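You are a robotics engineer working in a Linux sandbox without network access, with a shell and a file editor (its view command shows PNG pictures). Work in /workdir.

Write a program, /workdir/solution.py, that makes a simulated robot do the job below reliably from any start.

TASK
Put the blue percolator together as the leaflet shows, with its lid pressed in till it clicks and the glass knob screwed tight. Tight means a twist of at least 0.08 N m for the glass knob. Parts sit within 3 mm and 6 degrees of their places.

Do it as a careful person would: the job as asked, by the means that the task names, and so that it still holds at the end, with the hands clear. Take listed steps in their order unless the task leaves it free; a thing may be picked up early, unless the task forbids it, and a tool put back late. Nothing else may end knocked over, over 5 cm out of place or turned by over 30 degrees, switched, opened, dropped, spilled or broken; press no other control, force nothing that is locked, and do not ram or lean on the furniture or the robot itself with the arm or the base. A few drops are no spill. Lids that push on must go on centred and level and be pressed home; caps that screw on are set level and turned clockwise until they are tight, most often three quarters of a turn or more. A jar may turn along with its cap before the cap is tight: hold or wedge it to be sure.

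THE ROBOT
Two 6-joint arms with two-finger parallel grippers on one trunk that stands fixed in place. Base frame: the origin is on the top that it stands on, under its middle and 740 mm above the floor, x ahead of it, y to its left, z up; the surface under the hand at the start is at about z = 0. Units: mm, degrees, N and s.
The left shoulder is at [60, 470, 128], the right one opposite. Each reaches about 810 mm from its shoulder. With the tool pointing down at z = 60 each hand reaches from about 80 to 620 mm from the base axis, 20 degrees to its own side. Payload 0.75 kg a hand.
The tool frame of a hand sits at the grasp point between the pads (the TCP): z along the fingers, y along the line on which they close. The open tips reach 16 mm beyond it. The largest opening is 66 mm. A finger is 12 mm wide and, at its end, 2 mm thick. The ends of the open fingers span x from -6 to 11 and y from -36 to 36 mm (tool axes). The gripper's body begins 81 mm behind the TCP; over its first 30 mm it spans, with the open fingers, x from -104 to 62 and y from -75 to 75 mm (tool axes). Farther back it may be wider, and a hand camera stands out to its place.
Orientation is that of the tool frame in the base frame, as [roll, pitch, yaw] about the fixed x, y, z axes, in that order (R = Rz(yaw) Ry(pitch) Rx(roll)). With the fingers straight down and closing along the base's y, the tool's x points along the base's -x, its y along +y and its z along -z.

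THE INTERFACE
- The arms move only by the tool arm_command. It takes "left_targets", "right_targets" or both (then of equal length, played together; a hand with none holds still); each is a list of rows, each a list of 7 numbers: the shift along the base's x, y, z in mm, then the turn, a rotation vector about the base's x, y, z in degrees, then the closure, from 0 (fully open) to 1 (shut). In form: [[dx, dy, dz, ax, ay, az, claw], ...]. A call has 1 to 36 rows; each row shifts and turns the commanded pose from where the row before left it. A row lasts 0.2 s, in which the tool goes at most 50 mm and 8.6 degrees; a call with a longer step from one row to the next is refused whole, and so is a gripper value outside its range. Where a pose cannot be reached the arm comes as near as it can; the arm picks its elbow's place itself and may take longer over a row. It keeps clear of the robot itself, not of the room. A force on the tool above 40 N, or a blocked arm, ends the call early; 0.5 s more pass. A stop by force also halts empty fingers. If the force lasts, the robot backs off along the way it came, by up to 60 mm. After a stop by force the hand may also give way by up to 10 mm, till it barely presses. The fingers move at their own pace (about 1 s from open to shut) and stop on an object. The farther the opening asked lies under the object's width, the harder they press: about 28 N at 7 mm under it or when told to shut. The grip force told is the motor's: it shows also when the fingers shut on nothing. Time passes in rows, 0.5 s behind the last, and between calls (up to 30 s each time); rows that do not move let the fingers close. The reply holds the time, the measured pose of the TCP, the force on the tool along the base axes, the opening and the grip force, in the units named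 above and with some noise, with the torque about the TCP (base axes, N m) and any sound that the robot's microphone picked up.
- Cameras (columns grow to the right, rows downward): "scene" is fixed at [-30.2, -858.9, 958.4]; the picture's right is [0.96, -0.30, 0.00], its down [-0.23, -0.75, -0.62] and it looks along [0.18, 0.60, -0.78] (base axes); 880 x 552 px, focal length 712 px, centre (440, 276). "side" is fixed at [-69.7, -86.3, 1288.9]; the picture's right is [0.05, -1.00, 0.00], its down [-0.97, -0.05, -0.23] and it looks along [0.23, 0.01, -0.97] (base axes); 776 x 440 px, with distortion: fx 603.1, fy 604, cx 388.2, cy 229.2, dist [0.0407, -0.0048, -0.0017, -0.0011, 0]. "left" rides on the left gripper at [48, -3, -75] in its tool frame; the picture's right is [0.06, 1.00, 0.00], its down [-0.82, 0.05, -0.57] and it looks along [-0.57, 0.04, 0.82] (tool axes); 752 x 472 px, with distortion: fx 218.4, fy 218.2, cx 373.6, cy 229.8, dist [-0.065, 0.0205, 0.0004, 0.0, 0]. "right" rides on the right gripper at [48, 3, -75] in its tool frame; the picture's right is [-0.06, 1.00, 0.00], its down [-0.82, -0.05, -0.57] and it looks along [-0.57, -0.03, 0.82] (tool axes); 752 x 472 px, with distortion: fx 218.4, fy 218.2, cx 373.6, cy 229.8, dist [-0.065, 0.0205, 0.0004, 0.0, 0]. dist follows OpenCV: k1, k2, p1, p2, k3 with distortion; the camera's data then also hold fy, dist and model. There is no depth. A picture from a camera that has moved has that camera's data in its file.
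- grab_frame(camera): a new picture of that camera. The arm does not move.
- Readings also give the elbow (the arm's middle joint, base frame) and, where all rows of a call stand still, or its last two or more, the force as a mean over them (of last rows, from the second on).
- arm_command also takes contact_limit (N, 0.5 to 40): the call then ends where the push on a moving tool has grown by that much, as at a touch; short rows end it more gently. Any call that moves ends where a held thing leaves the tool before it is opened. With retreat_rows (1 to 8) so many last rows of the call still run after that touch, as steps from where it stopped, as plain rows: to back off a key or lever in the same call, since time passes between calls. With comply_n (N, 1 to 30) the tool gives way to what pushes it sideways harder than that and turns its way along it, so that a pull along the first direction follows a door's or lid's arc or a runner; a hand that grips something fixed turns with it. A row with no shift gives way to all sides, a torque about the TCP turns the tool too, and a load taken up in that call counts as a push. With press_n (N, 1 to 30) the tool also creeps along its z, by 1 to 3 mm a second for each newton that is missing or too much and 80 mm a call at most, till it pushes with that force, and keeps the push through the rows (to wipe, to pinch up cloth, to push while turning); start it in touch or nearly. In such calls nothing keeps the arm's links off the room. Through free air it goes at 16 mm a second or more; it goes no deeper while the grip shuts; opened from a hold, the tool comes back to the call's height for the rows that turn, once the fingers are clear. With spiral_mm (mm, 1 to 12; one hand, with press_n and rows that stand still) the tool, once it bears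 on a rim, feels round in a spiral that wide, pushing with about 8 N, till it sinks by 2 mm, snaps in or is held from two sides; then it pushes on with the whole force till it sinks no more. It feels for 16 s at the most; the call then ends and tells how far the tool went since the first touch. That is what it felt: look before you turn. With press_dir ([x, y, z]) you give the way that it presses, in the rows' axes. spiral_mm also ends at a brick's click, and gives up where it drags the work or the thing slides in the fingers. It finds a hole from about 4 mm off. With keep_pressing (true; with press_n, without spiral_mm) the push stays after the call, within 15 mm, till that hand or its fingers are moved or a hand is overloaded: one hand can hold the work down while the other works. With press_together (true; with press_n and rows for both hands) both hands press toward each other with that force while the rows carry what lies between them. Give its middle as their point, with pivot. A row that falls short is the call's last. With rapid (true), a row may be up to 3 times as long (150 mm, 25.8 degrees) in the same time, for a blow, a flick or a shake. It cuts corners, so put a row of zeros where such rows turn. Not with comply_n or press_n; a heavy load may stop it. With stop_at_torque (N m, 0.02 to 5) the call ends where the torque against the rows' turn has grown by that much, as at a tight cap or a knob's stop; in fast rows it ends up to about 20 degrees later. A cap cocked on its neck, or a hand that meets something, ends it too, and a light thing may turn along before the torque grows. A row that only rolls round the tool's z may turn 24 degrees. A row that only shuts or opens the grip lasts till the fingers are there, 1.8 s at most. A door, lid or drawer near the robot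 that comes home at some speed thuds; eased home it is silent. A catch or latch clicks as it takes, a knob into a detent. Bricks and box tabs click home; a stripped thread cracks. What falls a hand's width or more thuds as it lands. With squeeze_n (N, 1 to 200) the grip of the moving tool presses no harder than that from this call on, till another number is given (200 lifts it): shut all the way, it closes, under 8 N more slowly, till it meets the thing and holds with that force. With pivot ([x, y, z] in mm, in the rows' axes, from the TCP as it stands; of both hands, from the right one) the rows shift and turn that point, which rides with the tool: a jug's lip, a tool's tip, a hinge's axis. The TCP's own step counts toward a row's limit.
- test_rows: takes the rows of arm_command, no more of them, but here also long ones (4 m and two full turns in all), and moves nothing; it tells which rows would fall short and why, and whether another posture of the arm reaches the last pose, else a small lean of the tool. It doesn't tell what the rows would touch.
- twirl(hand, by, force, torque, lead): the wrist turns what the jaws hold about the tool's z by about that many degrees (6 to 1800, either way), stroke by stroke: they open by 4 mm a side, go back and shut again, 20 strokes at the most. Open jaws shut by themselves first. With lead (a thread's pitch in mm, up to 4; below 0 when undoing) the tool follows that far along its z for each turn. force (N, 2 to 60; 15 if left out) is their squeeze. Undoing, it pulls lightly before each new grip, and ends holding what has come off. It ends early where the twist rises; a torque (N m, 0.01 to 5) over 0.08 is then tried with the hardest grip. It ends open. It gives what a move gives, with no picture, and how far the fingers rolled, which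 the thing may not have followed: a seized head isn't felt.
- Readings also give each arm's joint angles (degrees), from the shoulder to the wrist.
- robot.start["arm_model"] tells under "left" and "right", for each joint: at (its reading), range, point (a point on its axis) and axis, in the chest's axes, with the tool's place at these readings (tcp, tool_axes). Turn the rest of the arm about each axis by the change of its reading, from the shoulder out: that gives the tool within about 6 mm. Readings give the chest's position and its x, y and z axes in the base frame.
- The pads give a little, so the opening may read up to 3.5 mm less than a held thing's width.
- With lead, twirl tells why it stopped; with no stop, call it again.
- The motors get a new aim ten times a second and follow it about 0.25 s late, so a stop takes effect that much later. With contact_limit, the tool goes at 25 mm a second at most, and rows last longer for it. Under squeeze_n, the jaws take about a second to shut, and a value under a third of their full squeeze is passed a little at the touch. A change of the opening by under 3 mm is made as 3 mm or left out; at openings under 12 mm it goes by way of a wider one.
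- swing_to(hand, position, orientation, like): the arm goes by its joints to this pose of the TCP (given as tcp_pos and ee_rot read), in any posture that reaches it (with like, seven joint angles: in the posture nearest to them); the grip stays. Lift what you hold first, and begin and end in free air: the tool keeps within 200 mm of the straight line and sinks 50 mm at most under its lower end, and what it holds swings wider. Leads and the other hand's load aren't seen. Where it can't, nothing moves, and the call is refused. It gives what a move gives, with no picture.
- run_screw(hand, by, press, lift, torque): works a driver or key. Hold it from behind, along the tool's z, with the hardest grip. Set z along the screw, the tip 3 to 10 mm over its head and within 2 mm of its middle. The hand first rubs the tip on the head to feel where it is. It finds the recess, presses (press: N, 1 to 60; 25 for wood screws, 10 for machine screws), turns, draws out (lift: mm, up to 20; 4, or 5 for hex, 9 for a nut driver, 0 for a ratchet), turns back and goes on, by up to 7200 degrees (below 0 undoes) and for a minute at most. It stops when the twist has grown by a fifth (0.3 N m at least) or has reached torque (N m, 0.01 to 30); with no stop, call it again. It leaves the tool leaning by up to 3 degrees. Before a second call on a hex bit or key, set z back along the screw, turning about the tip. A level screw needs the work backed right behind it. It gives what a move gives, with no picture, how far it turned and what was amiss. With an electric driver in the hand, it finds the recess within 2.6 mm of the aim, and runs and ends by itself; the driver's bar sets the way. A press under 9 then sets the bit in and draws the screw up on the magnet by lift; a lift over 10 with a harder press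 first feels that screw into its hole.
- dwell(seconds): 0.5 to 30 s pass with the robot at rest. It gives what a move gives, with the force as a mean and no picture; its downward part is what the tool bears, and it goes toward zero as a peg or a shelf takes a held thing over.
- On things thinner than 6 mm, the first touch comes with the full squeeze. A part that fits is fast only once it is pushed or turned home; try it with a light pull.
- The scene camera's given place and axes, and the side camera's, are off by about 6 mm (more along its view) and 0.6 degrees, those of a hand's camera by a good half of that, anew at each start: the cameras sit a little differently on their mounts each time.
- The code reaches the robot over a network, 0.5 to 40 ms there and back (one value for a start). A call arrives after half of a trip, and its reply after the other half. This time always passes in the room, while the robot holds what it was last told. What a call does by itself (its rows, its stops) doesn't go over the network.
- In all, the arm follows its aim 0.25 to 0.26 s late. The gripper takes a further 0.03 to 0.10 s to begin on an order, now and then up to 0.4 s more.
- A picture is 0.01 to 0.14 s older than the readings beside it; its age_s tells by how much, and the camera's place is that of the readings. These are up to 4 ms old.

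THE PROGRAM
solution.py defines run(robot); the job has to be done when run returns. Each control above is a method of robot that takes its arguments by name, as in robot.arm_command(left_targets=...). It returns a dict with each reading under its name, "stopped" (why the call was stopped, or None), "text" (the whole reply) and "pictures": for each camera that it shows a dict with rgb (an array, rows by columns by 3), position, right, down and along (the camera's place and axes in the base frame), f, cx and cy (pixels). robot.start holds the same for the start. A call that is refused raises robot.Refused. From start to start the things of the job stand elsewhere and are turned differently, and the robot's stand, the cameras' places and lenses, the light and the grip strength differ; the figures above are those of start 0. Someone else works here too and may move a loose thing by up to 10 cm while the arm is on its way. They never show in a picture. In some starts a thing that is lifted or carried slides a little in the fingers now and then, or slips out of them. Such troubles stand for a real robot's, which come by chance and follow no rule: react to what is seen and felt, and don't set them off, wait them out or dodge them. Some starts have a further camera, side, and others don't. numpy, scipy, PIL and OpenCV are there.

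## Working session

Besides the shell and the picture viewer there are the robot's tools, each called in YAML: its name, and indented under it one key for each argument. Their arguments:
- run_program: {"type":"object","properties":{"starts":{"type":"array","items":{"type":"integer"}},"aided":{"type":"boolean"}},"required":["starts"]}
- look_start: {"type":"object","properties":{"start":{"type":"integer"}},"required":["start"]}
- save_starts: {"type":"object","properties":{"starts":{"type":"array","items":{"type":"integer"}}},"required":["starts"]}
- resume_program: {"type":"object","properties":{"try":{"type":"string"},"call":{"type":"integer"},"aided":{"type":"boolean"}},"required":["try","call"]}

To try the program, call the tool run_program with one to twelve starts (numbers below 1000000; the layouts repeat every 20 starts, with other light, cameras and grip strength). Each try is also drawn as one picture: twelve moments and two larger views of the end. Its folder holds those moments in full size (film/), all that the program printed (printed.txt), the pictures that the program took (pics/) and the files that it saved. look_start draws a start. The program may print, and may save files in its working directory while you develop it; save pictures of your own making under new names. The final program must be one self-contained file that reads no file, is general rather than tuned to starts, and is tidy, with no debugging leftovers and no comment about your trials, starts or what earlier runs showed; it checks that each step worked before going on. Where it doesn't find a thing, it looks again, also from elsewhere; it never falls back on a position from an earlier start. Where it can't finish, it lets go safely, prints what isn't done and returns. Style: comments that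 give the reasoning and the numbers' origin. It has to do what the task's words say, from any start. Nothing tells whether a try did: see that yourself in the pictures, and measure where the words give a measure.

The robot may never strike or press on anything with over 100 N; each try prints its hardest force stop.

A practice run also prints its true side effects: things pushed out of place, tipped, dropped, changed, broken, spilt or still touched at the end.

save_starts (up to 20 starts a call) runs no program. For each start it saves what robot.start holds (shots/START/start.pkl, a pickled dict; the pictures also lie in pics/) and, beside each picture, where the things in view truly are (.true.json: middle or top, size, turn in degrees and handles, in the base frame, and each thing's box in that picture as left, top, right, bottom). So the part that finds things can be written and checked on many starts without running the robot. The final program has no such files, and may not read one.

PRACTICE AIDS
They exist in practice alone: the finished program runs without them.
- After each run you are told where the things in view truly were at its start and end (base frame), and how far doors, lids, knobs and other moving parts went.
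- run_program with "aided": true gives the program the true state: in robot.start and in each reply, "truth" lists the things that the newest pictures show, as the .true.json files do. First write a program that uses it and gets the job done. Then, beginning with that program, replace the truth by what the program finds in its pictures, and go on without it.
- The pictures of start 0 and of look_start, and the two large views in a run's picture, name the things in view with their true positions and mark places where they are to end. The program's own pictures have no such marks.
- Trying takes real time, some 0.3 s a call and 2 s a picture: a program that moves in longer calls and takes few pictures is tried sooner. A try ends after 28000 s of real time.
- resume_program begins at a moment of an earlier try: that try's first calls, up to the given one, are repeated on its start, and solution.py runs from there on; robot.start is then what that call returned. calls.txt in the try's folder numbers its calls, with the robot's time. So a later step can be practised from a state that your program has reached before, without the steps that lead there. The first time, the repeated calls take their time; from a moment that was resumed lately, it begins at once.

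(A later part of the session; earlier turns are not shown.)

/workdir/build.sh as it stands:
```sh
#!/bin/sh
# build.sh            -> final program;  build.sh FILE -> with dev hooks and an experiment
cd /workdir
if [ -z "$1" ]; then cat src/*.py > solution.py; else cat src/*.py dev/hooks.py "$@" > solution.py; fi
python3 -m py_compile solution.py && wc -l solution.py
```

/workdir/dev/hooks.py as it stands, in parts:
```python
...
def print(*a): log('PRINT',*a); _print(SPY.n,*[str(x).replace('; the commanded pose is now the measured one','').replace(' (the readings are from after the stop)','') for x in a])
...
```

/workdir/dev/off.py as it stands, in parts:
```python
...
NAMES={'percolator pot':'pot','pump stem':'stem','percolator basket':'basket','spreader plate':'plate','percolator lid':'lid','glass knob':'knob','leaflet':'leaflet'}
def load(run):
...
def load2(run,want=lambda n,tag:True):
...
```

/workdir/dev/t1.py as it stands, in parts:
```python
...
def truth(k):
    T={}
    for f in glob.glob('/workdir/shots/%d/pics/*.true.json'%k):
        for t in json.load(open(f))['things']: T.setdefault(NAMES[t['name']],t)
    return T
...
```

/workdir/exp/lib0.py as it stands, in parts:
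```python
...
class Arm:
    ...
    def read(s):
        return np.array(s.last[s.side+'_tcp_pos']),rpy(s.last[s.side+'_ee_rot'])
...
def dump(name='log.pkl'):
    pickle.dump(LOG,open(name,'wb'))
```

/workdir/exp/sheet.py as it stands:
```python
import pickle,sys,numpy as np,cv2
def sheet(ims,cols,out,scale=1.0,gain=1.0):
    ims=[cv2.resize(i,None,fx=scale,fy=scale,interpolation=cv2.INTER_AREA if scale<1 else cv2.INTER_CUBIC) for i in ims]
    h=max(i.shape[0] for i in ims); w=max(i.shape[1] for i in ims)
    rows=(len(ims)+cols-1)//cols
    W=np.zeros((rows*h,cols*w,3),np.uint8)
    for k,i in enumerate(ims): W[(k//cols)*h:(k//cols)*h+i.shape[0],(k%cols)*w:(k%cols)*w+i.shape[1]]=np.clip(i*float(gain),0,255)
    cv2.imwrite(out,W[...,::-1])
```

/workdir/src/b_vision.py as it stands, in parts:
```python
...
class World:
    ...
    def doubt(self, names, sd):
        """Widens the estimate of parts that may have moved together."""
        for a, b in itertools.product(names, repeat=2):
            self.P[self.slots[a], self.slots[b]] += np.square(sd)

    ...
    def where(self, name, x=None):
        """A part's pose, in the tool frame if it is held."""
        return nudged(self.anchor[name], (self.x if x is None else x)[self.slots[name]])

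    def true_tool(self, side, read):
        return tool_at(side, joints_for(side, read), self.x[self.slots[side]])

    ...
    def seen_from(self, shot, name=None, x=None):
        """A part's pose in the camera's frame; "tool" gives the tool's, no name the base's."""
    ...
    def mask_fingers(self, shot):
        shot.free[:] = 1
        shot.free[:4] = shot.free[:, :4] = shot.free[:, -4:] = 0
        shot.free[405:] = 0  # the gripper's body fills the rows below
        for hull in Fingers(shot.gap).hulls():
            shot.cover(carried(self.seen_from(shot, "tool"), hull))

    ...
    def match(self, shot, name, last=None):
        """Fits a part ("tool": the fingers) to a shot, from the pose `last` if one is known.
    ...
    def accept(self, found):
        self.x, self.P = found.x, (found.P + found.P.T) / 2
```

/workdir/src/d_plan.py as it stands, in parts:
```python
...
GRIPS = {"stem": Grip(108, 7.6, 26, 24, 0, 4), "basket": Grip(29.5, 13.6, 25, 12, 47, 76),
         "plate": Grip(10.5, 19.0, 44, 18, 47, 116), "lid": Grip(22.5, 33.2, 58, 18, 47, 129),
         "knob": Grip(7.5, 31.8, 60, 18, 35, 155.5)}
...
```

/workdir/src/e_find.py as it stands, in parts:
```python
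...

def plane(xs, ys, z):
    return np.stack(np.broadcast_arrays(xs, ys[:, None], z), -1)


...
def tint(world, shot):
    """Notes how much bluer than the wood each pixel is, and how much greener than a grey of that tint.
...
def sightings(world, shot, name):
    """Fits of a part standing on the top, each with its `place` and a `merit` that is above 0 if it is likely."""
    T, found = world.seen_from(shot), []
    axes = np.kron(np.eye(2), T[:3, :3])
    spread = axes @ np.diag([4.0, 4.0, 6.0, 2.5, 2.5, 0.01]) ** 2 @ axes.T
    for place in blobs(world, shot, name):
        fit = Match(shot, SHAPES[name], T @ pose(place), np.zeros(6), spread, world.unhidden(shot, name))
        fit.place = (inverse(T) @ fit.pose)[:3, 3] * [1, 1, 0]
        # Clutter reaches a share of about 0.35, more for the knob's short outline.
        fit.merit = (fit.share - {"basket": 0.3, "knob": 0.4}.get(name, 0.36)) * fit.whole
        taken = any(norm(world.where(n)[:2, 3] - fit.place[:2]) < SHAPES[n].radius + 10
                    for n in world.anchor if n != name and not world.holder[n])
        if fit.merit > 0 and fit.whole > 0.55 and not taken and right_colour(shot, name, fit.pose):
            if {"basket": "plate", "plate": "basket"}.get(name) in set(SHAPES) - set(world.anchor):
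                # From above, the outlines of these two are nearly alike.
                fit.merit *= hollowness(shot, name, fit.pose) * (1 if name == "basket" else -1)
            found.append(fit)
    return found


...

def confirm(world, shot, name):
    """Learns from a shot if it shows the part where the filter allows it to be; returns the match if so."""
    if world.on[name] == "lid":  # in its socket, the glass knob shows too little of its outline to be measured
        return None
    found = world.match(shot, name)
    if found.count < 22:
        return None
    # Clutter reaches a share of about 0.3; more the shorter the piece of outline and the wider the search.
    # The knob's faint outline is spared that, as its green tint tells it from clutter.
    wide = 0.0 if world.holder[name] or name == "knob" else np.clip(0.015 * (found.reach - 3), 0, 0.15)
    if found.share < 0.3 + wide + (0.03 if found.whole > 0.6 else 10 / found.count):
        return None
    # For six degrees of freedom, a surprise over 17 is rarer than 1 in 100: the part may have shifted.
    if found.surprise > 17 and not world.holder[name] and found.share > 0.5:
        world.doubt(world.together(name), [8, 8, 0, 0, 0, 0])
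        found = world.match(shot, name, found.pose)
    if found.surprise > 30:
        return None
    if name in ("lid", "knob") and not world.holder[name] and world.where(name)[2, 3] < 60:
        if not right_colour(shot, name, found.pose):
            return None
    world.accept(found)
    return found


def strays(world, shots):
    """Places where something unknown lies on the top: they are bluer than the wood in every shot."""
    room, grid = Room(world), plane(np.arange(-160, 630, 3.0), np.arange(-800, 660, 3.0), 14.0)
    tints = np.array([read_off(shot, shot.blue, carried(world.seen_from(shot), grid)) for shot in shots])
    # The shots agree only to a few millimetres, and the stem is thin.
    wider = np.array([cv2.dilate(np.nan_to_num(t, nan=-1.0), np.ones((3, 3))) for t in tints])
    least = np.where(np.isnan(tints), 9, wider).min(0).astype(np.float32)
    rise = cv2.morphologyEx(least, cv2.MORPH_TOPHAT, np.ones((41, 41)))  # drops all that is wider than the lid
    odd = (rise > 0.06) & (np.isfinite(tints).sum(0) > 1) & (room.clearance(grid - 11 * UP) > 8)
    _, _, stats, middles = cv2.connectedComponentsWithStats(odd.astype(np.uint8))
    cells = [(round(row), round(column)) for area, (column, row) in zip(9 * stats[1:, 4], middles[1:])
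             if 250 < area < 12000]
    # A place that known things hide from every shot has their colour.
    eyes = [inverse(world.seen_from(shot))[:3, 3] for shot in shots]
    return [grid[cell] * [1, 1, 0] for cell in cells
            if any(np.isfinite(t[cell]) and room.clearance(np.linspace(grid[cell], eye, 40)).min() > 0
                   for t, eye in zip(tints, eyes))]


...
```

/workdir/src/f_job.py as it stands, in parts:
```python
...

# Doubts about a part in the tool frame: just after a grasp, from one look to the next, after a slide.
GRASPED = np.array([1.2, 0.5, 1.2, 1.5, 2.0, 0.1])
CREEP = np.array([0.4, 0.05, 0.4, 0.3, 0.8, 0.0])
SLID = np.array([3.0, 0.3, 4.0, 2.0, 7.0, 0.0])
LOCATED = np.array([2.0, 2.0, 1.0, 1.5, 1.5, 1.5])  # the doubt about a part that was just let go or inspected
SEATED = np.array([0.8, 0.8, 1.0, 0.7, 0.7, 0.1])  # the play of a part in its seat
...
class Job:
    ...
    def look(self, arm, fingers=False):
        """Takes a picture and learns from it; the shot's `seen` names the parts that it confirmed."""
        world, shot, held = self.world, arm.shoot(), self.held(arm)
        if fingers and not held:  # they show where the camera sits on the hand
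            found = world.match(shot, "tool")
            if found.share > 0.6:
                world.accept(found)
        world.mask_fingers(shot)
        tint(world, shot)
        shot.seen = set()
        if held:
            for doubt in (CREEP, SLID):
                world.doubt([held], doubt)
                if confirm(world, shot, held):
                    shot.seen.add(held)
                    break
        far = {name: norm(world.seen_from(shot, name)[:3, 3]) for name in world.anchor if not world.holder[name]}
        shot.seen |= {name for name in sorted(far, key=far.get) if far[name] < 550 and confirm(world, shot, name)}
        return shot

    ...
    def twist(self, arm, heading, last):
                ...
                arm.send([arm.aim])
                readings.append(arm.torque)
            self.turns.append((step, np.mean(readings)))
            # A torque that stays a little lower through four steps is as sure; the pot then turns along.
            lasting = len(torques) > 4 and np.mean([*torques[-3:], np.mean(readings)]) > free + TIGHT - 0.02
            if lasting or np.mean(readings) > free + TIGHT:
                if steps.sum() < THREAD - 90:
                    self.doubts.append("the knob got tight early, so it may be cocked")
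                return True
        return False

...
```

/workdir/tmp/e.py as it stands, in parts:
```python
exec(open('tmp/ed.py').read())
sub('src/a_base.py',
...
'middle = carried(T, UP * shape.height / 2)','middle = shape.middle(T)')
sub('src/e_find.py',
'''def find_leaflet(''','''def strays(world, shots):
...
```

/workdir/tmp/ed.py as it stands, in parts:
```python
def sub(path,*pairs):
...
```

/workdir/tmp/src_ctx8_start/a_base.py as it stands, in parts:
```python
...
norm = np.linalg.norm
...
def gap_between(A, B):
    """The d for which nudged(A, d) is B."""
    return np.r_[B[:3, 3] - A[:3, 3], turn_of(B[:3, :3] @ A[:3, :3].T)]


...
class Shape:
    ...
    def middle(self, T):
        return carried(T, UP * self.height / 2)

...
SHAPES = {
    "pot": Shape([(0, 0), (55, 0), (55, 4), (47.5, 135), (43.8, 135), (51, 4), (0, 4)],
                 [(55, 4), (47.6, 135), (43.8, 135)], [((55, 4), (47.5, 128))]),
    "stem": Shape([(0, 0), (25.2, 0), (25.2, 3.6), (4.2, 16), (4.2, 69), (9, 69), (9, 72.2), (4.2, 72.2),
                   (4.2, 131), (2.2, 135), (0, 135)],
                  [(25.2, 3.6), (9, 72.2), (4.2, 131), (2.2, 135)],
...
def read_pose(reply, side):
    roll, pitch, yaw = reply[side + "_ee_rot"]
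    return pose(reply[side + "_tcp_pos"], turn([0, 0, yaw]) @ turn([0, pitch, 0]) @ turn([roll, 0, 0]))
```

```bash
cd /workdir && cat > dev/slide3.py <<'E'
# replay in-hand looks under several doubts
exec(open('/workdir/dev/off.py').read()); import re
OUT=[]
for d in sorted(sum([glob.glob('/workdir/runs/%s*'%a) for a in sys.argv[2:]],[])):
    run=os.path.basename(d)
    try: calls,shots=pickle.load(open(d+'/calls.pkl','rb'))[:2]
    except Exception: continue
    C={c[0]:c for c in calls}; want={s[0] for s in shots if s[2] in s[5][3].values()}
    for s in load2(run,lambda n,t:n in want):
        name=[k for k,v in s.W.holder.items() if v==s.side][0]
        if not any(NAMES.get(t['name'])==name for t in C[s.n][3].get('truth') or []): continue
        t=s.truth[name]; row=[]
        for H in (CREEP,CREEP+[0,0,7,0,0,0],SLID):
            W=copy.deepcopy(s.W); W.doubt([name],H); h0=W.where(name); m=W.match(s,name)
            e=lambda: SHAPES[name].middle(W.true_tool(s.side,read_pose(C[s.n-1][3],s.side))@W.where(name))[2]-t['centre'][2]
            e0=e(); W.accept(m); row.append((m.surprise,m.share,e0,e(),*gap_between(h0,W.where(name))[[0,2,4]]))
        OUT.append((run,s.n,name,s.tag,t['tilt'],np.array(row)))
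pickle.dump(OUT,open('/workdir/tmp/slide_%s.pkl'%sys.argv[1],'wb'))
E
(python3 dev/slide3.py a 025 027 028 033 & python3 dev/slide3.py b 022 029 030; wait); cat > tmp/s1.py <<'E'
import pickle,numpy as np
np.set_printoptions(precision=2,suppress=True,linewidth=200)
O=pickle.load(open('tmp/slide_a.pkl','rb'))+pickle.load(open('tmp/slide_b.pkl','rb')); O=[o for o in O if o[4]<30]
for n in ('stem','basket','plate','lid','knob'):
    A=np.array([o[5] for o in O if o[2]==n]); ok=abs(A[:,0,2])<2.5
    print(n,ok.sum(),'H0 surprise',np.percentile(A[ok,0,0],[50,95,99]),'H1 dz',np.percentile(A[ok,1,5],[1,5,50,95,99]),'err H0',np.percentile(A[ok,0,3],[1,50,99]),'err H1',np.percentile(A[ok,1,3],[1,50,99]))
for o in O:
    a=o[5]
    if abs(a[0,2])>4 or abs(a[1,5])>3: print(o[0],o[1],o[2][:3],'e0 %.1f'%a[0,2],' | '.join('s%.0f %.2f e%.1f dx%.1f'%tuple(r[[0,1,3,4]]) for r in a))
E
python3 tmp/s1.py
```

```text
stem 328 H0 surprise [0.83 4.18 6.33] H1 dz [-3.5  -2.29 -0.27  2.06  2.72] err H0 [-1.82 -0.13  2.42] err H1 [-3.02  0.08  4.14]
basket 304 H0 surprise [0.16 0.79 1.25] H1 dz [-1.39 -0.96 -0.03  0.46  1.  ] err H0 [-1.62  0.03  1.81] err H1 [-1.58  0.07  1.97]
plate 304 H0 surprise [1.04 3.18 4.67] H1 dz [-0.9  -0.67  0.14  0.79  0.99] err H0 [-1.37  0.13  1.46] err H1 [-1.49  0.05  1.87]
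lid 245 H0 surprise [0.17 2.41 5.27] H1 dz [-0.9  -0.57  0.04  0.71  1.15] err H0 [-0.8   0.22  1.71] err H1 [-0.99  0.21  1.85]
knob 281 H0 surprise [1.2  5.18 7.87] H1 dz [-1.34 -0.91  0.32  2.07 14.36] err H0 [-1.96 -0.12  1.33] err H1 [-14.04  -0.32   1.84]
025_start60 477 kno e0 0.5 s1 0.53 e0.1 dx0.3 | s4 0.56 e-13.6 dx0.2 | s2 0.57 e-1.7 dx1.3
025_start63 68 ste e0 -0.7 s8 0.69 e1.0 dx0.2 | s3 0.69 e3.2 dx0.5 | s1 0.69 e3.8 dx0.8
025_start64 201 bas e0 6.4 s31 0.64 e4.1 dx1.1 | s1 0.64 e0.1 dx0.0 | s2 0.64 e0.9 dx0.4
025_start71 62 ste e0 0.2 s1 0.62 e-0.4 dx-0.1 | s0 0.61 e-2.9 dx-0.4 | s0 0.61 e-1.0 dx-0.2
025_start72 338 pla e0 4.7 s26 0.57 e2.6 dx1.0 | s1 0.57 e-0.7 dx0.1 | s2 0.58 e-0.1 dx0.4
025_start72 505 kno e0 9.7 s14 0.28 e7.8 dx-0.5 | s3 0.66 e-1.6 dx0.1 | s7 0.66 e0.1 dx1.2
025_start79 478 kno e0 0.1 s1 0.67 e0.2 dx0.2 | s6 0.72 e-14.6 dx0.1 | s3 0.71 e0.5 dx-0.6
027_start101 326 kno e0 -0.1 s8 0.58 e-1.3 dx0.2 | s5 0.59 e-3.8 dx-0.9 | s3 0.54 e-3.1 dx-1.8
027_start74 424 kno e0 0.3 s2 0.69 e0.2 dx0.0 | s4 0.72 e-14.0 dx0.2 | s1 0.65 e-0.2 dx-0.0
027_start82 63 ste e0 5.6 s8 0.58 e3.1 dx-0.3 | s1 0.60 e-0.0 dx-1.0 | s2 0.60 e0.2 dx-1.1
027_start82 68 ste e0 7.6 s7 0.65 e6.4 dx0.5 | s1 0.67 e4.1 dx0.2 | s1 0.67 e4.8 dx0.5
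027_start82 75 ste e0 7.0 s1 0.63 e6.5 dx0.1 | s0 0.62 e5.4 dx-0.0 | s0 0.63 e5.5 dx-0.0
027_start82 89 ste e0 6.3 s0 0.59 e6.4 dx-0.1 | s2 0.60 e2.2 dx-0.3 | s2 0.59 e1.8 dx-0.5
027_start82 407 kno e0 5.8 s3 0.24 e5.3 dx-0.5 | s3 0.76 e-3.1 dx0.4 | s3 0.77 e0.4 dx2.0
027_start95 289 bas e0 6.6 s25 0.79 e4.9 dx1.0 | s1 0.81 e0.7 dx0.0 | s2 0.80 e1.4 dx0.4
027_start95 325 bas e0 5.1 s8 0.70 e4.0 dx0.2 | s2 0.70 e1.9 dx-0.3 | s1 0.70 e1.3 dx-0.5
027_start95 557 kno e0 3.8 s19 0.70 e2.4 dx1.0 | s2 0.69 e-0.6 dx0.1 | s2 0.68 e-0.8 dx0.8
027_start95 563 kno e0 2.6 s5 0.57 e1.7 dx0.2 | s8 0.69 e-11.7 dx0.0 | s1 0.68 e-0.2 dx-0.3
027_start97 94 ste e0 1.7 s2 0.48 e1.6 dx0.0 | s2 0.53 e4.7 dx0.4 | s1 0.53 e4.4 dx0.7
028_start63 80 ste e0 -0.6 s4 0.65 e0.5 dx0.3 | s2 0.65 e2.9 dx0.3 | s1 0.65 e3.1 dx0.9
028_start64 71 ste e0 1.6 s6 0.58 e0.2 dx0.4 | s2 0.59 e-3.3 dx-0.1 | s1 0.59 e-2.7 dx-0.1
028_start64 76 ste e0 5.0 s7 0.67 e4.0 dx0.3 | s1 0.66 e0.9 dx0.2 | s1 0.66 e1.6 dx1.0
028_start64 83 ste e0 4.2 s1 0.67 e3.7 dx0.0 | s0 0.68 e2.6 dx-0.1 | s0 0.68 e2.6 dx-0.2
028_start72 598 kno e0 10.5 s2 0.29 e10.5 dx-0.5 | s4 0.67 e-1.9 dx0.4 | s8 0.75 e0.7 dx2.7
028_start79 544 kno e0 -4.7 s1 0.65 e-4.8 dx-0.1 | s1 0.65 e-4.7 dx-0.1 | s5 0.75 e-5.0 dx-1.0
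033_start216 129 ste e0 4.3 s7 0.62 e3.2 dx0.4 | s2 0.63 e1.0 dx0.1 | s2 0.65 e1.2 dx0.2
033_start216 543 kno e0 0.4 s1 0.54 e0.2 dx0.1 | s5 0.63 e-14.1 dx0.0 | s13 0.66 e-9.5 dx0.0
033_start224 192 bas e0 5.7 s21 0.73 e4.0 dx1.1 | s1 0.73 e0.2 dx0.2 | s2 0.73 e1.2 dx0.6
033_start227 115 ste e0 23.0 s12 0.37 e20.3 dx0.8 | s11 0.55 e0.6 dx-0.1 | s10 0.31 e12.4 dx0.0
033_start227 120 ste e0 20.7 s6 0.35 e19.2 dx0.0 | s26 0.66 e3.7 dx-0.3 | s20 0.66 e4.1 dx-0.1
033_start227 126 ste e0 18.4 s5 0.37 e17.3 dx0.0 | s22 0.66 e3.0 dx-0.3 | s16 0.66 e3.2 dx-0.2
033_start227 142 ste e0 17.7 s8 0.44 e16.8 dx-0.1 | s14 0.63 e4.2 dx-0.5 | s9 0.56 e6.5 dx-0.6
033_start228 71 ste e0 5.4 s7 0.60 e3.3 dx0.2 | s3 0.65 e-0.9 dx-0.3 | s12 0.36 e-3.4 dx-1.1
033_start228 75 ste e0 3.9 s5 0.57 e2.6 dx-0.1 | s3 0.58 e0.2 dx-0.3 | s2 0.58 e-0.1 dx-0.5
033_start228 395 pla e0 3.2 s4 0.66 e1.6 dx0.3 | s1 0.66 e0.1 dx-0.4 | s1 0.66 e0.2 dx-0.4
033_start82 68 ste e0 12.8 s32 0.64 e10.2 dx1.1 | s5 0.68 e4.5 dx0.4 | s3 0.68 e6.0 dx1.0
033_start82 73 ste e0 5.5 s0 0.66 e5.1 dx-0.1 | s0 0.66 e4.9 dx-0.1 | s0 0.66 e4.8 dx-0.1
033_start82 87 ste e0 5.0 s2 0.58 e4.1 dx-0.1 | s1 0.56 e2.2 dx-0.3 | s1 0.58 e1.7 dx-0.5
033_start82 102 ste e0 15.2 s26 0.51 e13.0 dx1.0 | s3 0.65 e4.4 dx0.3 | s6 0.65 e6.1 dx1.0
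033_start82 109 ste e0 13.0 s10 0.58 e11.4 dx0.4 | s3 0.63 e6.2 dx-0.1 | s3 0.63 e6.4 dx0.1
033_start82 125 ste e0 14.5 s3 0.53 e13.7 dx-0.2 | s5 0.61 e6.1 dx-0.5 | s5 0.61 e6.2 dx-0.9
029_start63 304 ste e0 0.9 s6 0.68 e2.3 dx0.2 | s3 0.69 e4.4 dx0.5 | s2 0.69 e5.0 dx0.8
029_start63 311 ste e0 2.4 s5 0.68 e3.5 dx0.2 | s2 0.69 e5.5 dx0.4 | s1 0.68 e5.9 dx0.8
029_start63 982 kno e0 -9.4 s5 0.47 e-10.3 dx0.3 | s3 0.47 e-11.2 dx0.1 | s2 0.47 e-10.7 dx0.4
029_start64 532 bas e0 3.5 s4 0.61 e1.8 dx0.4 | s1 0.60 e-0.2 dx-0.4 | s1 0.60 e-0.1 dx-0.5
029_start82 216 ste e0 0.2 s5 0.65 e1.5 dx0.1 | s2 0.66 e3.6 dx0.3 | s1 0.66 e3.9 dx0.5
029_start82 349 bas e0 5.1 s18 0.61 e3.4 dx0.9 | s1 0.61 e0.2 dx0.1 | s1 0.61 e0.9 dx0.4
029_start82 467 pla e0 3.1 s15 0.50 e1.8 dx0.9 | s3 0.46 e-1.0 dx0.3 | s1 0.49 e0.2 dx0.6
029_start86 646 bas e0 9.8 s24 0.51 e7.8 dx0.9 | s2 0.70 e1.9 dx-0.2 | s4 0.70 e2.3 dx-0.1
029_start86 650 bas e0 7.0 s15 0.79 e5.4 dx0.3 | s3 0.80 e2.3 dx-0.4 | s3 0.80 e1.5 dx-0.9
029_start86 1287 kno e0 6.5 s22 0.72 e4.9 dx1.1 | s2 0.73 e1.4 dx-0.1 | s2 0.71 e1.5 dx0.1
029_start86 1295 kno e0 5.6 s4 0.64 e4.7 dx-0.0 | s2 0.64 e3.5 dx-0.4 | s1 0.66 e2.4 dx-1.3
029_start93 220 ste e0 7.7 s21 0.64 e5.7 dx1.3 | s5 0.67 e1.5 dx0.8 | s10 0.41 e-0.8 dx0.9
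029_start93 226 ste e0 5.8 s6 0.64 e4.8 dx0.4 | s2 0.64 e2.6 dx0.1 | s1 0.64 e2.8 dx0.3
029_start93 240 ste e0 5.1 s3 0.67 e4.4 dx0.0 | s1 0.67 e2.5 dx-0.1 | s1 0.67 e2.5 dx-0.2
030_start204 144 bas e0 4.0 s7 0.57 e2.9 dx0.5 | s0 0.57 e0.9 dx-0.0 | s1 0.57 e1.2 dx0.0
030_start204 188 bas e0 5.2 s8 0.65 e2.7 dx0.8 | s1 0.65 e0.1 dx-0.2 | s2 0.65 e0.5 dx-0.1
030_start204 193 bas e0 5.3 s11 0.69 e3.6 dx0.1 | s2 0.70 e1.3 dx-0.5 | s2 0.70 e0.8 dx-0.8
030_start204 263 pla e0 7.1 s33 0.47 e5.3 dx1.4 | s2 0.50 e1.0 dx0.2 | s3 0.51 e1.9 dx0.6
030_start204 481 kno e0 -0.5 s1 0.60 e-0.6 dx0.1 | s7 0.68 e-15.1 dx0.3 | s9 0.71 e-10.3 dx1.4
030_start205 437 kno e0 3.7 s16 0.61 e2.2 dx0.8 | s1 0.63 e-0.7 dx-0.2 | s6 0.54 e-3.1 dx1.9
030_start206 105 ste e0 -0.4 s1 0.53 e-0.2 dx-0.0 | s1 0.59 e3.1 dx0.3 | s2 0.60 e3.1 dx0.4
030_start207 302 pla e0 3.2 s8 0.56 e1.8 dx0.1 | s1 0.56 e-0.2 dx-0.3 | s1 0.57 e-0.4 dx-0.4
030_start210 274 lid e0 4.3 s6 0.63 e3.0 dx0.3 | s0 0.63 e1.6 dx-0.0 | s1 0.64 e1.7 dx-0.0
030_start211 61 ste e0 5.1 s7 0.62 e2.8 dx0.8 | s1 0.64 e-0.9 dx0.3 | s2 0.64 e-0.2 dx0.5
030_start211 86 ste e0 4.6 s6 0.50 e3.5 dx0.3 | s1 0.51 e-0.1 dx0.2 | s1 0.52 e0.3 dx0.6
```

```bash
cd /workdir && cat > tmp/s2.py <<'E'
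import pickle,numpy as np
np.set_printoptions(precision=1,suppress=True,linewidth=200)
O=pickle.load(open('tmp/slide_a.pkl','rb'))+pickle.load(open('tmp/slide_b.pkl','rb')); O=[o for o in O if o[4]<30]
for k,h1,h2 in ((40,9,9),(40,.11,.11),(40,.11,.15),(30,.14,.16),(30,.12,.15),(25,.15,.2),(20,.15,.2),(20,.2,.25)):
    o=''
    for n in ('stem','basket','plate','lid','knob'):
        A=np.array([x[5] for x in O if x[2]==n]); c=(A[:,:,1]-A[:,:,0]/k-[0,h1,h2]).argmax(1); e=A[np.arange(len(A)),c,3]
        o+=' | %s %d,%d rms %.2f n3 %d [%.0f %.0f]'%(n[:3],(c==1).sum(),(c==2).sum(),e.std(),(abs(e)>3).sum(),e.min(),e.max())
    print(k,h1,h2,o)
E
python3 tmp/s2.py; awk '$1>=108 && $1<=175' runs/033_start227/log.txt | cut -c1-200
```

```text
40 9 9  | ste 0,0 rms 2.66 n3 29 [-3 20] | bas 0,0 rms 1.03 n3 8 [-2 8] | pla 0,0 rms 0.66 n3 1 [-2 5] | lid 0,0 rms 0.62 n3 1 [-1 3] | kno 0,0 rms 1.39 n3 9 [-10 10]
40 0.11 0.11  | ste 8,12 rms 2.24 n3 23 [-3 19] | bas 7,3 rms 0.70 n3 0 [-2 3] | pla 2,6 rms 0.57 n3 0 [-2 2] | lid 1,4 rms 0.59 n3 0 [-1 2] | kno 7,23 rms 1.11 n3 5 [-10 5]
40 0.11 0.15  | ste 12,2 rms 2.21 n3 23 [-3 19] | bas 10,0 rms 0.72 n3 0 [-2 3] | pla 3,2 rms 0.57 n3 0 [-2 2] | lid 2,1 rms 0.59 n3 0 [-1 2] | kno 8,10 rms 1.12 n3 6 [-10 5]
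30 0.14 0.16  | ste 11,8 rms 2.24 n3 23 [-3 19] | bas 9,1 rms 0.71 n3 0 [-2 3] | pla 3,2 rms 0.57 n3 0 [-2 2] | lid 2,3 rms 0.59 n3 0 [-1 2] | kno 8,13 rms 1.11 n3 6 [-10 5]
30 0.12 0.15  | ste 12,8 rms 2.23 n3 23 [-3 19] | bas 9,1 rms 0.71 n3 0 [-2 3] | pla 3,3 rms 0.57 n3 0 [-2 2] | lid 2,3 rms 0.59 n3 0 [-1 2] | kno 8,16 rms 1.13 n3 6 [-10 5]
25 0.15 0.2  | ste 12,5 rms 2.22 n3 22 [-3 19] | bas 10,0 rms 0.72 n3 0 [-2 3] | pla 3,2 rms 0.57 n3 0 [-2 2] | lid 2,3 rms 0.59 n3 0 [-1 2] | kno 8,11 rms 1.11 n3 6 [-10 5]
20 0.15 0.2  | ste 14,9 rms 2.25 n3 24 [-3 19] | bas 11,1 rms 0.69 n3 0 [-2 3] | pla 3,4 rms 0.57 n3 0 [-2 2] | lid 3,4 rms 0.59 n3 0 [-1 2] | kno 11,16 rms 1.15 n3 7 [-10 5]
20 0.2 0.25  | ste 12,5 rms 2.22 n3 22 [-3 19] | bas 9,1 rms 0.71 n3 0 [-2 3] | pla 3,2 rms 0.57 n3 0 [-2 2] | lid 2,3 rms 0.59 n3 0 [-1 2] | kno 8,8 rms 1.11 n3 6 [-10 5]
 108   lower True 5 calls [0.2 0.4 2.9] F 1.8 drag 2.5
 110   look stem 0.57/149/s0 pot 0.75/33/s0 basket 0.77/47/s1 plate 0.49/110/s1 
 115   look stem 0.37/105/s12 pot 0.81/81/s0 | hand [  5.7  -0.  124.5] lean [3.2 0.2] gap 7.6 {stem [136.0, 30.0] t0 y-84 z11.0}
 115 fit right stem 50.480404810452086
 120   look stem 0.35/107/s6 pot 0.93/150/s0 lid 0.82/166/s0 knob 0.71/60/s1 | hand [  5.8  -0.3 126. ] lean [3.  0.3] gap 7.6 {stem [241.0, -66.0] t3 y-114 z138.0}
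 124   approach 3 calls [ 1.  -0.6 -0.9] drag 8.7
 126   look stem 0.37/108/s5 pot 0.92/146/s1 lid 0.87/156/s0 knob 0.79/47/s1 | hand [  5.8  -0.5 127. ] lean [2.8 0.4] gap 7.6 {stem [241.0, -65.0] t3 y-114 z125.0}
 131   approach 5 calls [-0.4 -0.3  0.3] drag 7.8
 140   lower True 9 calls [ 0.3  1.2 -0.4] F 1.9 drag 6.4
 142   look stem 0.44/108/s8 pot 0.94/110/s0 lid 0.85/104/s0 | hand [  5.6  -0.7 128. ] lean [2.7 0.5] gap 7.6 {stem [241.0, -68.0] t3 y-114 z9.0}
 157   approach 15 calls [0.5 0.5 1.1] drag 18.4
 169   lower True 12 calls [ 0.5 -1.4 -0.3] F 18.0 drag 18.3
 169 leave right stem
 175   look stem 0.56/150/s0 pot 0.93/120/s1 lid 0.85/127/s0 
 175   seat [0.5 0.9 4.4] lean 0.2 {stem [239.0, -68.0] t0 y-115 z4.0} {pot [237.0, -69.0] t0 y171 z0.0}
 175 add basket
 175 pick basket ('left', array([-45., 316.,  46.,   0.,   0.,  12.,  -0.]), 'Grip', None)
```

```bash
cd /workdir && python3 - <<'E'
exec(open('tmp/ed.py').read())
sub('src/f_job.py',
('# Doubts about a part in the tool frame','LOCATED ='),
'''GRASPED = np.array([1.2, 0.5, 1.2, 1.5, 2.0, 0.1])  # the doubt about a part that was just grasped, tool frame
''',
('''        shot.seen = set()
        if held:''','        far = {name'),
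'''        shot.seen = {held} if held and confirm_held(world, shot, held) else set()
''')
sub('src/e_find.py',
'''

def plane(xs''','''# Doubts about a held part from one look to the next, tool frame: it may have crept, sunk or slewed in the fingers.
CREPT = np.array([0.4, 0.05, 0.4, 0.3, 0.8, 0.0])
SUNK = np.array([0.4, 0.05, 8.0, 0.3, 0.8, 0.0])
SLEWED = np.array([3.0, 0.3, 4.0, 2.0, 7.0, 0.0])


def plane(xs''',
'''def strays(world''','''def confirm_held(world, shot, name):
    """Like confirm, for a held part. That it has slid is believed only if it explains the shot clearly better."""
    def merit(doubt, handicap):
        trial = copy.deepcopy(world)
        trial.doubt([name], doubt)
        found = trial.match(shot, name)
        return found.share - found.surprise / 40 - handicap
    likeliest, _ = max([(CREPT, 0.0), (SUNK, 0.11), (SLEWED, 0.15)], key=lambda entry: merit(*entry))
    for doubt in (likeliest, SLEWED):
        world.doubt([name], doubt)
        if confirm(world, shot, name):
            return True
    return False


def strays(world''',
'''    """Learns from a shot if it shows the part where the filter allows it to be; returns the match if so."""''',
'''    """Whether a shot shows the part where the filter allows it to be; if so, the filter learns from it."""''')
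s=open('src/e_find.py').read(); i=s.index('def confirm(world'); j=s.index('def confirm_held')
s=s[:i]+s[i:j].replace('return None','return False').replace('return found','return True')+s[j:]
open('src/e_find.py','w').write(s)
E
grep -n "confirm(" src/*.py | cut -c1-150; grep -n "trial" src/*.py | cut -c1-120; sed -n 8,18p src/e_find.py
```

```text
src/e_find.py:134:            confirm(world, shot, name)
src/e_find.py:138:def confirm(world, shot, name):
src/e_find.py:173:        if confirm(world, shot, name):
src/f_job.py:84:        shot.seen |= {name for name in sorted(far, key=far.get) if far[name] < 550 and confirm(world, shot, name)}
src/f_job.py:95:        if [part for part in lot if confirm(world, shot, part)]:
src/e_find.py:166:        trial = copy.deepcopy(world)
src/e_find.py:167:        trial.doubt([name], doubt)
src/e_find.py:168:        found = trial.match(shot, name)
src/e_find.py:262:            trial, fits = copy.deepcopy(world), []
src/e_find.py:263:            trial.put(name, T, 0.6 * doubt)
src/e_find.py:265:                fits.append(trial.match(shot, name))
src/e_find.py:266:                trial.accept(fits[-1])
src/e_find.py:270:                best = (share, trial.where(name))
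LYING, PERCHED = np.array([4, 4, 1, 2, 2, 4.0]), np.array([5, 5, 6, 6, 6, 2.0])  # doubts about a fallen part
LIKELY, SURE = 0.44, 0.55  # scores of `locate`: what clutter stays under, and what ends the search at once
STANDING = np.array([1, 1, 0.05, 0.02, 0.02, 0.01])  # the doubt about a part that stands on the top
# Doubts about a held part from one look to the next, tool frame: it may have crept, sunk or slewed in the fingers.
CREPT = np.array([0.4, 0.05, 0.4, 0.3, 0.8, 0.0])
SUNK = np.array([0.4, 0.05, 8.0, 0.3, 0.8, 0.0])
SLEWED = np.array([3.0, 0.3, 4.0, 2.0, 7.0, 0.0])


def plane(xs, ys, z):
    return np.stack(np.broadcast_arrays(xs, ys[:, None], z), -1)
```

```bash
cd /workdir && sed -i 's/\btrial\b/guess/g' src/e_find.py && cat > dev/slide4.py <<'E'
# chained replay of each carry with the present code
exec(open('/workdir/dev/off.py').read()); import re
E={n:[] for n in GRIPS}
for d in sorted(sum([glob.glob('/workdir/runs/%s*'%a) for a in sys.argv[1:]],[])):
    run=os.path.basename(d)
    try: calls,shots=pickle.load(open(d+'/calls.pkl','rb'))[:2]
    except Exception: continue
    C={c[0]:c for c in calls}; want={s[0] for s in shots if s[2] in s[5][3].values()}; S={s.n:s for s in load2(run,lambda n,t:n in want)}
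    for held,g in itertools.groupby([s[0] for s in shots],lambda n:n in want):
        if not held: continue
        g=[S[n] for n in g]; W=g[0].W; name=[k for k,v in W.holder.items() if v==g[0].side][0]; e=[]
        for s in g:
            W.mask_fingers(s); tint(W,s); confirm_held(W,s,name)
            for n in list(W.anchor):
                if not W.holder[n] and norm(W.seen_from(s,n)[:3,3])<350: confirm(W,s,n)
            if any(NAMES.get(t['name'])==name for t in C[s.n][3].get('truth') or []) and s.truth[name]['tilt']<30:
                e.append(SHAPES[name].middle(W.true_tool(s.side,read_pose(C[s.n-1][3],s.side))@W.where(name))[2]-s.truth[name]['centre'][2])
        E[name]+=e
        if e and max(map(abs,e))>3: print(run,g[0].n,name,np.round(e,1))
for n in E: print(n,len(E[n]),np.percentile(E[n],[0,1,5,50,95,99,100]).round(1))
E
(python3 dev/slide4.py 025 027 033 > tmp/o1 & python3 dev/slide4.py 029 030 >tmp/o2; wait); cat tmp/o1 tmp/o2
```

```text
025_start63 63 stem [-1.1  3.7  4.5  2.4]
027_start82 63 stem [-0.   4.4  4.7  4. ]
027_start82 403 knob [ 0.2 -3.2]
033_start82 63 stem [-0.8  4.4  3.9  3.2  4.1  4.4  6.6]
stem 163 [-2.1 -1.7 -1.2 -0.   3.9  4.6  6.6]
basket 150 [-1.4 -1.  -0.7  0.1  1.   1.6  1.8]
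plate 151 [-0.9 -0.8 -0.6  0.1  1.   1.5  2.1]
lid 112 [-1.6 -0.8 -0.7  0.2  1.   1.4  1.5]
knob 139 [-3.2 -2.3 -1.3 -0.1  1.2  2.2  2.6]
029_start60 154 stem [4.1]
029_start63 299 stem [-0.6  2.3  3.6  2.5]
029_start63 977 knob [-10.6 -10.3]
029_start64 1270 knob [-3.6]
029_start82 146 stem [-3.2]
029_start90 840 knob [-3.5]
029_start93 145 stem [3.1]
029_start96 145 stem [3.9]
stem 125 [-3.2 -1.7 -1.3  0.1  2.5  3.8  4.1]
basket 103 [-1.7 -1.3 -0.9  0.2  1.5  1.9  2.2]
plate 105 [-1.1 -0.9 -0.6  0.1  1.2  1.5  1.7]
lid 80 [-0.8 -0.7 -0.6  0.2  1.3  1.4  1.6]
knob 109 [-10.6  -9.7  -2.5  -0.1   1.3   2.1   2.5]
```

```bash
cd /workdir && ./build.sh exp/none.py
```

```text
2118 solution.py
```

run_program:
  starts: [229,230,231,232,233,234,235,236,237,238,239,243]
  aided: true

```text
start 229: the program ran to its end; ended at 580 s after 595 calls; force stops 0; side effects: none; picture: runs/034_start229/film.png
truly, at the start (base frame, mm): percolator pot middle [317.0, -129.0, 68.0], turned -90.0 degrees; pump stem middle [212.0, 162.0, 68.0], turned -179.0 degrees; percolator basket middle [39.0, 110.0, 23.0], turned 40.0 degrees; spreader plate middle [336.0, 328.0, 9.0], turned -34.0 degrees; percolator lid middle [126.0, -183.0, 14.0], turned 138.0 degrees; glass knob middle [332.0, -545.0, 15.0], turned -39.0 degrees; leaflet middle [562.0, -371.0, 133.0], turned -86.0 degrees
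truly, at the end (base frame, mm): percolator pot middle [321.0, -131.0, 68.0], turned -96.0 degrees; pump stem middle [322.0, -129.0, 72.0], turned 149.0 degrees; percolator basket middle [322.0, -129.0, 98.0], turned -51.0 degrees; spreader plate middle [322.0, -129.0, 125.0], turned -59.0 degrees; percolator lid middle [321.0, -129.0, 143.0], turned 106.0 degrees; glass knob middle [321.0, -129.0, 165.0], turned 171.0 degrees; leaflet middle [562.0, -371.0, 133.0], turned -86.0 degrees
318 Setback: the plate isn't where it was.
595 The percolator is put together.
calls 595 t 580.2 real 1212

start 230: the program ran to its end; ended at 528 s after 517 calls; force stops 0; side effects: none; picture: runs/034_start230/film.png
truly, at the start (base frame, mm): percolator pot middle [257.0, -58.0, 68.0], turned 174.0 degrees; pump stem middle [61.0, -92.0, 68.0], turned 41.0 degrees; percolator basket middle [170.0, 154.0, 23.0], turned -31.0 degrees; spreader plate middle [281.0, 164.0, 9.0], turned -145.0 degrees; percolator lid middle [39.0, -307.0, 14.0], turned 55.0 degrees; glass knob middle [200.0, -516.0, 15.0], turned 136.0 degrees; leaflet middle [413.0, -463.0, 133.0], turned -99.0 degrees
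truly, at the end (base frame, mm): percolator pot middle [262.0, -60.0, 68.0], turned 160.0 degrees; pump stem middle [263.0, -60.0, 72.0], turned 15.0 degrees; percolator basket middle [264.0, -60.0, 98.0], turned 179.0 degrees; spreader plate middle [264.0, -60.0, 125.0], turned 51.0 degrees; percolator lid middle [263.0, -61.0, 143.0], turned 4.0 degrees; glass knob middle [263.0, -61.0, 165.0], turned -5.0 degrees; leaflet middle [413.0, -463.0, 133.0], turned -99.0 degrees
208 Setback: the left arm stopped: out of reach.
517 The percolator is put together.
calls 517 t 527.9 real 1191

start 231: the program ran to its end; ended at 637 s after 622 calls; force stops 0; side effects: none; picture: runs/034_start231/film.png
truly, at the start (base frame, mm): percolator pot middle [174.0, -129.0, 68.0], turned 20.0 degrees; pump stem middle [188.0, 73.0, 68.0], turned -150.0 degrees; percolator basket middle [74.0, 205.0, 23.0], turned -119.0 degrees; spreader plate middle [215.0, 330.0, 9.0], turned 139.0 degrees; percolator lid middle [226.0, -317.0, 14.0], turned -3.0 degrees; glass knob middle [106.0, -318.0, 15.0], turned 36.0 degrees; leaflet middle [458.0, -364.0, 133.0], turned -85.0 degrees
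truly, at the end (base frame, mm): percolator pot middle [176.0, -130.0, 68.0], turned 13.0 degrees; pump stem middle [173.0, -131.0, 72.0], turned -160.0 degrees; percolator basket middle [174.0, -130.0, 98.0], turned -115.0 degrees; spreader plate middle [174.0, -130.0, 125.0], turned 96.0 degrees; percolator lid middle [174.0, -131.0, 143.0], turned 18.0 degrees; glass knob middle [174.0, -131.0, 165.0], turned 173.0 degrees; leaflet middle [458.0, -364.0, 133.0], turned -85.0 degrees
433 Setback: the knob isn't where it was.
622 The percolator is put together.
calls 622 t 637.2 real 1344

start 232: the program ran to its end; ended at 551 s after 545 calls; force stops 0; side effects: none; picture: runs/034_start232/film.png
truly, at the start (base frame, mm): percolator pot middle [152.0, -122.0, 68.0], turned 162.0 degrees; pump stem middle [172.0, 37.0, 68.0], turned -93.0 degrees; percolator basket middle [196.0, 120.0, 23.0], turned 157.0 degrees; spreader plate middle [100.0, 246.0, 9.0], turned -42.0 degrees; percolator lid middle [82.0, -295.0, 14.0], turned -105.0 degrees; glass knob middle [336.0, -350.0, 15.0], turned 41.0 degrees; leaflet middle [471.0, -459.0, 133.0], turned -94.0 degrees
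truly, at the end (base frame, mm): percolator pot middle [152.0, -120.0, 68.0], turned 156.0 degrees; pump stem middle [154.0, -120.0, 72.0], turned -98.0 degrees; percolator basket middle [155.0, -120.0, 98.0], turned 159.0 degrees; spreader plate middle [155.0, -120.0, 125.0], turned -27.0 degrees; percolator lid middle [154.0, -120.0, 143.0], turned -121.0 degrees; glass knob middle [154.0, -120.0, 165.0], turned 174.0 degrees; leaflet middle [471.0, -459.0, 133.0], turned -94.0 degrees
545 The percolator is put together.
calls 545 t 550.5 real 1149

start 233: the program ran to its end; ended at 404 s after 415 calls; force stops 0; side effects: none; picture: runs/034_start233/film.png
truly, at the start (base frame, mm): percolator pot middle [57.0, -263.0, 68.0], turned 173.0 degrees; pump stem middle [239.0, -82.0, 68.0], turned -136.0 degrees; percolator basket middle [145.0, -62.0, 23.0], turned 83.0 degrees; spreader plate middle [178.0, 45.0, 9.0], turned 129.0 degrees; percolator lid middle [328.0, -304.0, 14.0], turned -142.0 degrees; glass knob middle [302.0, -593.0, 15.0], turned -49.0 degrees; leaflet middle [509.0, -462.0, 133.0], turned -97.0 degrees
truly, at the end (base frame, mm): percolator pot middle [58.0, -263.0, 68.0], turned 171.0 degrees; pump stem middle [60.0, -264.0, 72.0], turned -104.0 degrees; percolator basket middle [60.0, -264.0, 98.0], turned 91.0 degrees; spreader plate middle [60.0, -264.0, 125.0], turned 141.0 degrees; percolator lid middle [60.0, -263.0, 143.0], turned -84.0 degrees; glass knob middle [60.0, -263.0, 165.0], turned -158.0 degrees; leaflet middle [509.0, -462.0, 133.0], turned -97.0 degrees
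415 The percolator is put together.
calls 415 t 403.7 real 846

start 234: the program ran to its end; ended at 514 s after 494 calls; force stops 0; side effects: none; picture: runs/034_start234/film.png
truly, at the start (base frame, mm): percolator pot middle [152.0, -171.0, 68.0], turned 29.0 degrees; pump stem middle [373.0, -63.0, 68.0], turned 31.0 degrees; percolator basket middle [324.0, 51.0, 23.0], turned -136.0 degrees; spreader plate middle [374.0, 192.0, 9.0], turned 9.0 degrees; percolator lid middle [262.0, -418.0, 14.0], turned 58.0 degrees; glass knob middle [210.0, -569.0, 15.0], turned 176.0 degrees; leaflet middle [563.0, -414.0, 133.0], turned -84.0 degrees
truly, at the end (base frame, mm): percolator pot middle [153.0, -173.0, 68.0], turned 24.0 degrees; pump stem middle [152.0, -173.0, 72.0], turned 168.0 degrees; percolator basket middle [152.0, -172.0, 98.0], turned -131.0 degrees; spreader plate middle [152.0, -173.0, 125.0], turned -39.0 degrees; percolator lid middle [152.0, -173.0, 143.0], turned 109.0 degrees; glass knob middle [152.0, -173.0, 165.0], turned 64.0 degrees; leaflet middle [563.0, -414.0, 133.0], turned -84.0 degrees
194 Setback: the plate isn't where it was.
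494 The percolator is put together.
calls 494 t 513.6 real 1077

start 235: the program ran to its end; ended at 577 s after 582 calls; force stops 0; side effects: none; picture: runs/034_start235/film.png
truly, at the start (base frame, mm): percolator pot middle [227.0, -233.0, 68.0], turned -175.0 degrees; pump stem middle [302.0, -35.0, 68.0], turned 130.0 degrees; percolator basket middle [319.0, 390.0, 23.0], turned -130.0 degrees; spreader plate middle [266.0, 64.0, 9.0], turned -168.0 degrees; percolator lid middle [311.0, -442.0, 14.0], turned 171.0 degrees; glass knob middle [177.0, -407.0, 15.0], turned -121.0 degrees; leaflet middle [533.0, -471.0, 133.0], turned -92.0 degrees
truly, at the end (base frame, mm): percolator pot middle [226.0, -235.0, 68.0], turned 179.0 degrees; pump stem middle [228.0, -235.0, 72.0], turned 120.0 degrees; percolator basket middle [228.0, -234.0, 98.0], turned 146.0 degrees; spreader plate middle [229.0, -234.0, 125.0], turned 171.0 degrees; percolator lid middle [228.0, -235.0, 143.0], turned -149.0 degrees; glass knob middle [228.0, -235.0, 165.0], turned 63.0 degrees; leaflet middle [533.0, -471.0, 133.0], turned -92.0 degrees
582 The percolator is put together.
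calls 582 t 576.6 real 1221

start 236: the program ran to its end; ended at 585 s after 589 calls; force stops 0; side effects: none; picture: runs/034_start236/film.png
truly, at the start (base frame, mm): percolator pot middle [293.0, -146.0, 68.0], turned -171.0 degrees; pump stem middle [265.0, 138.0, 68.0], turned -26.0 degrees; percolator basket middle [198.0, 20.0, 23.0], turned 175.0 degrees; spreader plate middle [340.0, 236.0, 9.0], turned 79.0 degrees; percolator lid middle [308.0, -310.0, 14.0], turned -93.0 degrees; glass knob middle [216.0, -429.0, 15.0], turned -46.0 degrees; leaflet middle [574.0, -455.0, 133.0], turned -102.0 degrees
truly, at the end (base frame, mm): percolator pot middle [293.0, -146.0, 68.0], turned -174.0 degrees; pump stem middle [296.0, -145.0, 72.0], turned -84.0 degrees; percolator basket middle [296.0, -145.0, 98.0], turned 154.0 degrees; spreader plate middle [296.0, -145.0, 125.0], turned 29.0 degrees; percolator lid middle [295.0, -146.0, 143.0], turned -60.0 degrees; glass knob middle [295.0, -146.0, 165.0], turned 143.0 degrees; leaflet middle [574.0, -455.0, 133.0], turned -102.0 degrees
589 The percolator is put together.
calls 589 t 585.4 real 1227

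start 237: the program ran to its end; ended at 478 s after 479 calls; force stops 0; side effects: none; picture: runs/034_start237/film.png
truly, at the start (base frame, mm): percolator pot middle [241.0, -15.0, 68.0], turned -73.0 degrees; pump stem middle [418.0, 225.0, 68.0], turned -64.0 degrees; percolator basket middle [289.0, 308.0, 23.0], turned 160.0 degrees; spreader plate middle [312.0, 197.0, 9.0], turned -142.0 degrees; percolator lid middle [270.0, -218.0, 14.0], turned -100.0 degrees; glass knob middle [267.0, -498.0, 15.0], turned 139.0 degrees; leaflet middle [604.0, -270.0, 133.0], turned -105.0 degrees
truly, at the end (base frame, mm): percolator pot middle [246.0, -15.0, 68.0], turned -116.0 degrees; pump stem middle [247.0, -12.0, 72.0], turned -153.0 degrees; percolator basket middle [247.0, -12.0, 98.0], turned -23.0 degrees; spreader plate middle [247.0, -12.0, 125.0], turned 59.0 degrees; percolator lid middle [247.0, -13.0, 143.0], turned -174.0 degrees; glass knob middle [247.0, -13.0, 165.0], turned -48.0 degrees; leaflet middle [604.0, -270.0, 133.0], turned -105.0 degrees
479 The percolator is put together.
calls 479 t 478.1 real 1049

start 238: the program ran to its end; ended at 521 s after 535 calls; force stops 0; side effects: none; picture: runs/034_start238/film.png
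truly, at the start (base frame, mm): percolator pot middle [262.0, -173.0, 68.0], turned -160.0 degrees; pump stem middle [46.0, -147.0, 68.0], turned 34.0 degrees; percolator basket middle [319.0, 152.0, 23.0], turned -104.0 degrees; spreader plate middle [288.0, 11.0, 9.0], turned -167.0 degrees; percolator lid middle [221.0, -568.0, 14.0], turned -99.0 degrees; glass knob middle [149.0, -349.0, 15.0], turned 87.0 degrees; leaflet middle [540.0, -425.0, 133.0], turned -80.0 degrees
truly, at the end (base frame, mm): percolator pot middle [263.0, -172.0, 68.0], turned -164.0 degrees; pump stem middle [265.0, -171.0, 72.0], turned -7.0 degrees; percolator basket middle [265.0, -170.0, 98.0], turned -155.0 degrees; spreader plate middle [266.0, -171.0, 125.0], turned 180.0 degrees; percolator lid middle [265.0, -171.0, 143.0], turned -21.0 degrees; glass knob middle [265.0, -171.0, 165.0], turned -158.0 degrees; leaflet middle [540.0, -425.0, 133.0], turned -80.0 degrees
535 The percolator is put together.
calls 535 t 520.7 real 1113

start 239: the program ran to its end; ended at 634 s after 639 calls; force stops 0; side effects: none; picture: runs/034_start239/film.png
truly, at the start (base frame, mm): percolator pot middle [250.0, -69.0, 68.0], turned 128.0 degrees; pump stem middle [76.0, 284.0, 68.0], turned 67.0 degrees; percolator basket middle [138.0, 118.0, 23.0], turned -91.0 degrees; spreader plate middle [244.0, 175.0, 9.0], turned -101.0 degrees; percolator lid middle [368.0, -348.0, 14.0], turned -40.0 degrees; glass knob middle [78.0, -337.0, 15.0], turned 132.0 degrees; leaflet middle [583.0, -351.0, 133.0], turned -82.0 degrees
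truly, at the end (base frame, mm): percolator pot middle [255.0, -69.0, 68.0], turned 121.0 degrees; pump stem middle [256.0, -71.0, 72.0], turned 41.0 degrees; percolator basket middle [256.0, -71.0, 98.0], turned -119.0 degrees; spreader plate middle [257.0, -71.0, 125.0], turned 106.0 degrees; percolator lid middle [256.0, -71.0, 143.0], turned -6.0 degrees; glass knob middle [256.0, -71.0, 165.0], turned 173.0 degrees; leaflet middle [583.0, -351.0, 133.0], turned -82.0 degrees
639 The percolator is put together.
calls 639 t 634.1 real 1387

start 243: the program ran to its end; ended at 792 s after 763 calls; force stops 0; side effects: none; picture: runs/034_start243/film.png
truly, at the start (base frame, mm): percolator pot middle [257.0, 195.0, 68.0], turned 82.0 degrees; pump stem middle [147.0, -22.0, 68.0], turned -53.0 degrees; percolator basket middle [33.0, 180.0, 23.0], turned 169.0 degrees; spreader plate middle [-84.0, 251.0, 9.0], turned -83.0 degrees; percolator lid middle [217.0, -137.0, 14.0], turned 98.0 degrees; glass knob middle [86.0, -115.0, 15.0], turned 124.0 degrees; leaflet middle [469.0, -252.0, 133.0], turned -80.0 degrees
truly, at the end (base frame, mm): percolator pot middle [256.0, 195.0, 68.0], turned 80.0 degrees; pump stem middle [256.0, 193.0, 72.0], turned -29.0 degrees; percolator basket middle [256.0, 193.0, 98.0], turned -149.0 degrees; spreader plate middle [256.0, 193.0, 125.0], turned 71.0 degrees; percolator lid middle [255.0, 193.0, 143.0], turned 113.0 degrees; glass knob middle [255.0, 193.0, 165.0], turned -50.0 degrees; leaflet middle [469.0, -252.0, 133.0], turned -80.0 degrees
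144 Setback: the left arm stopped: stopped in row 12 (left hand): the held thing left the tool.
252 Setback: the left arm stopped: stopped in row 14 (left hand): the held thing left the tool.
475 Setback: the left arm stopped: stopped in row 1 (left hand): the held thing left the tool.
478 Setback: the left arm stopped: out of reach.
763 The percolator is put together.
calls 763 t 791.6 real 1565
```

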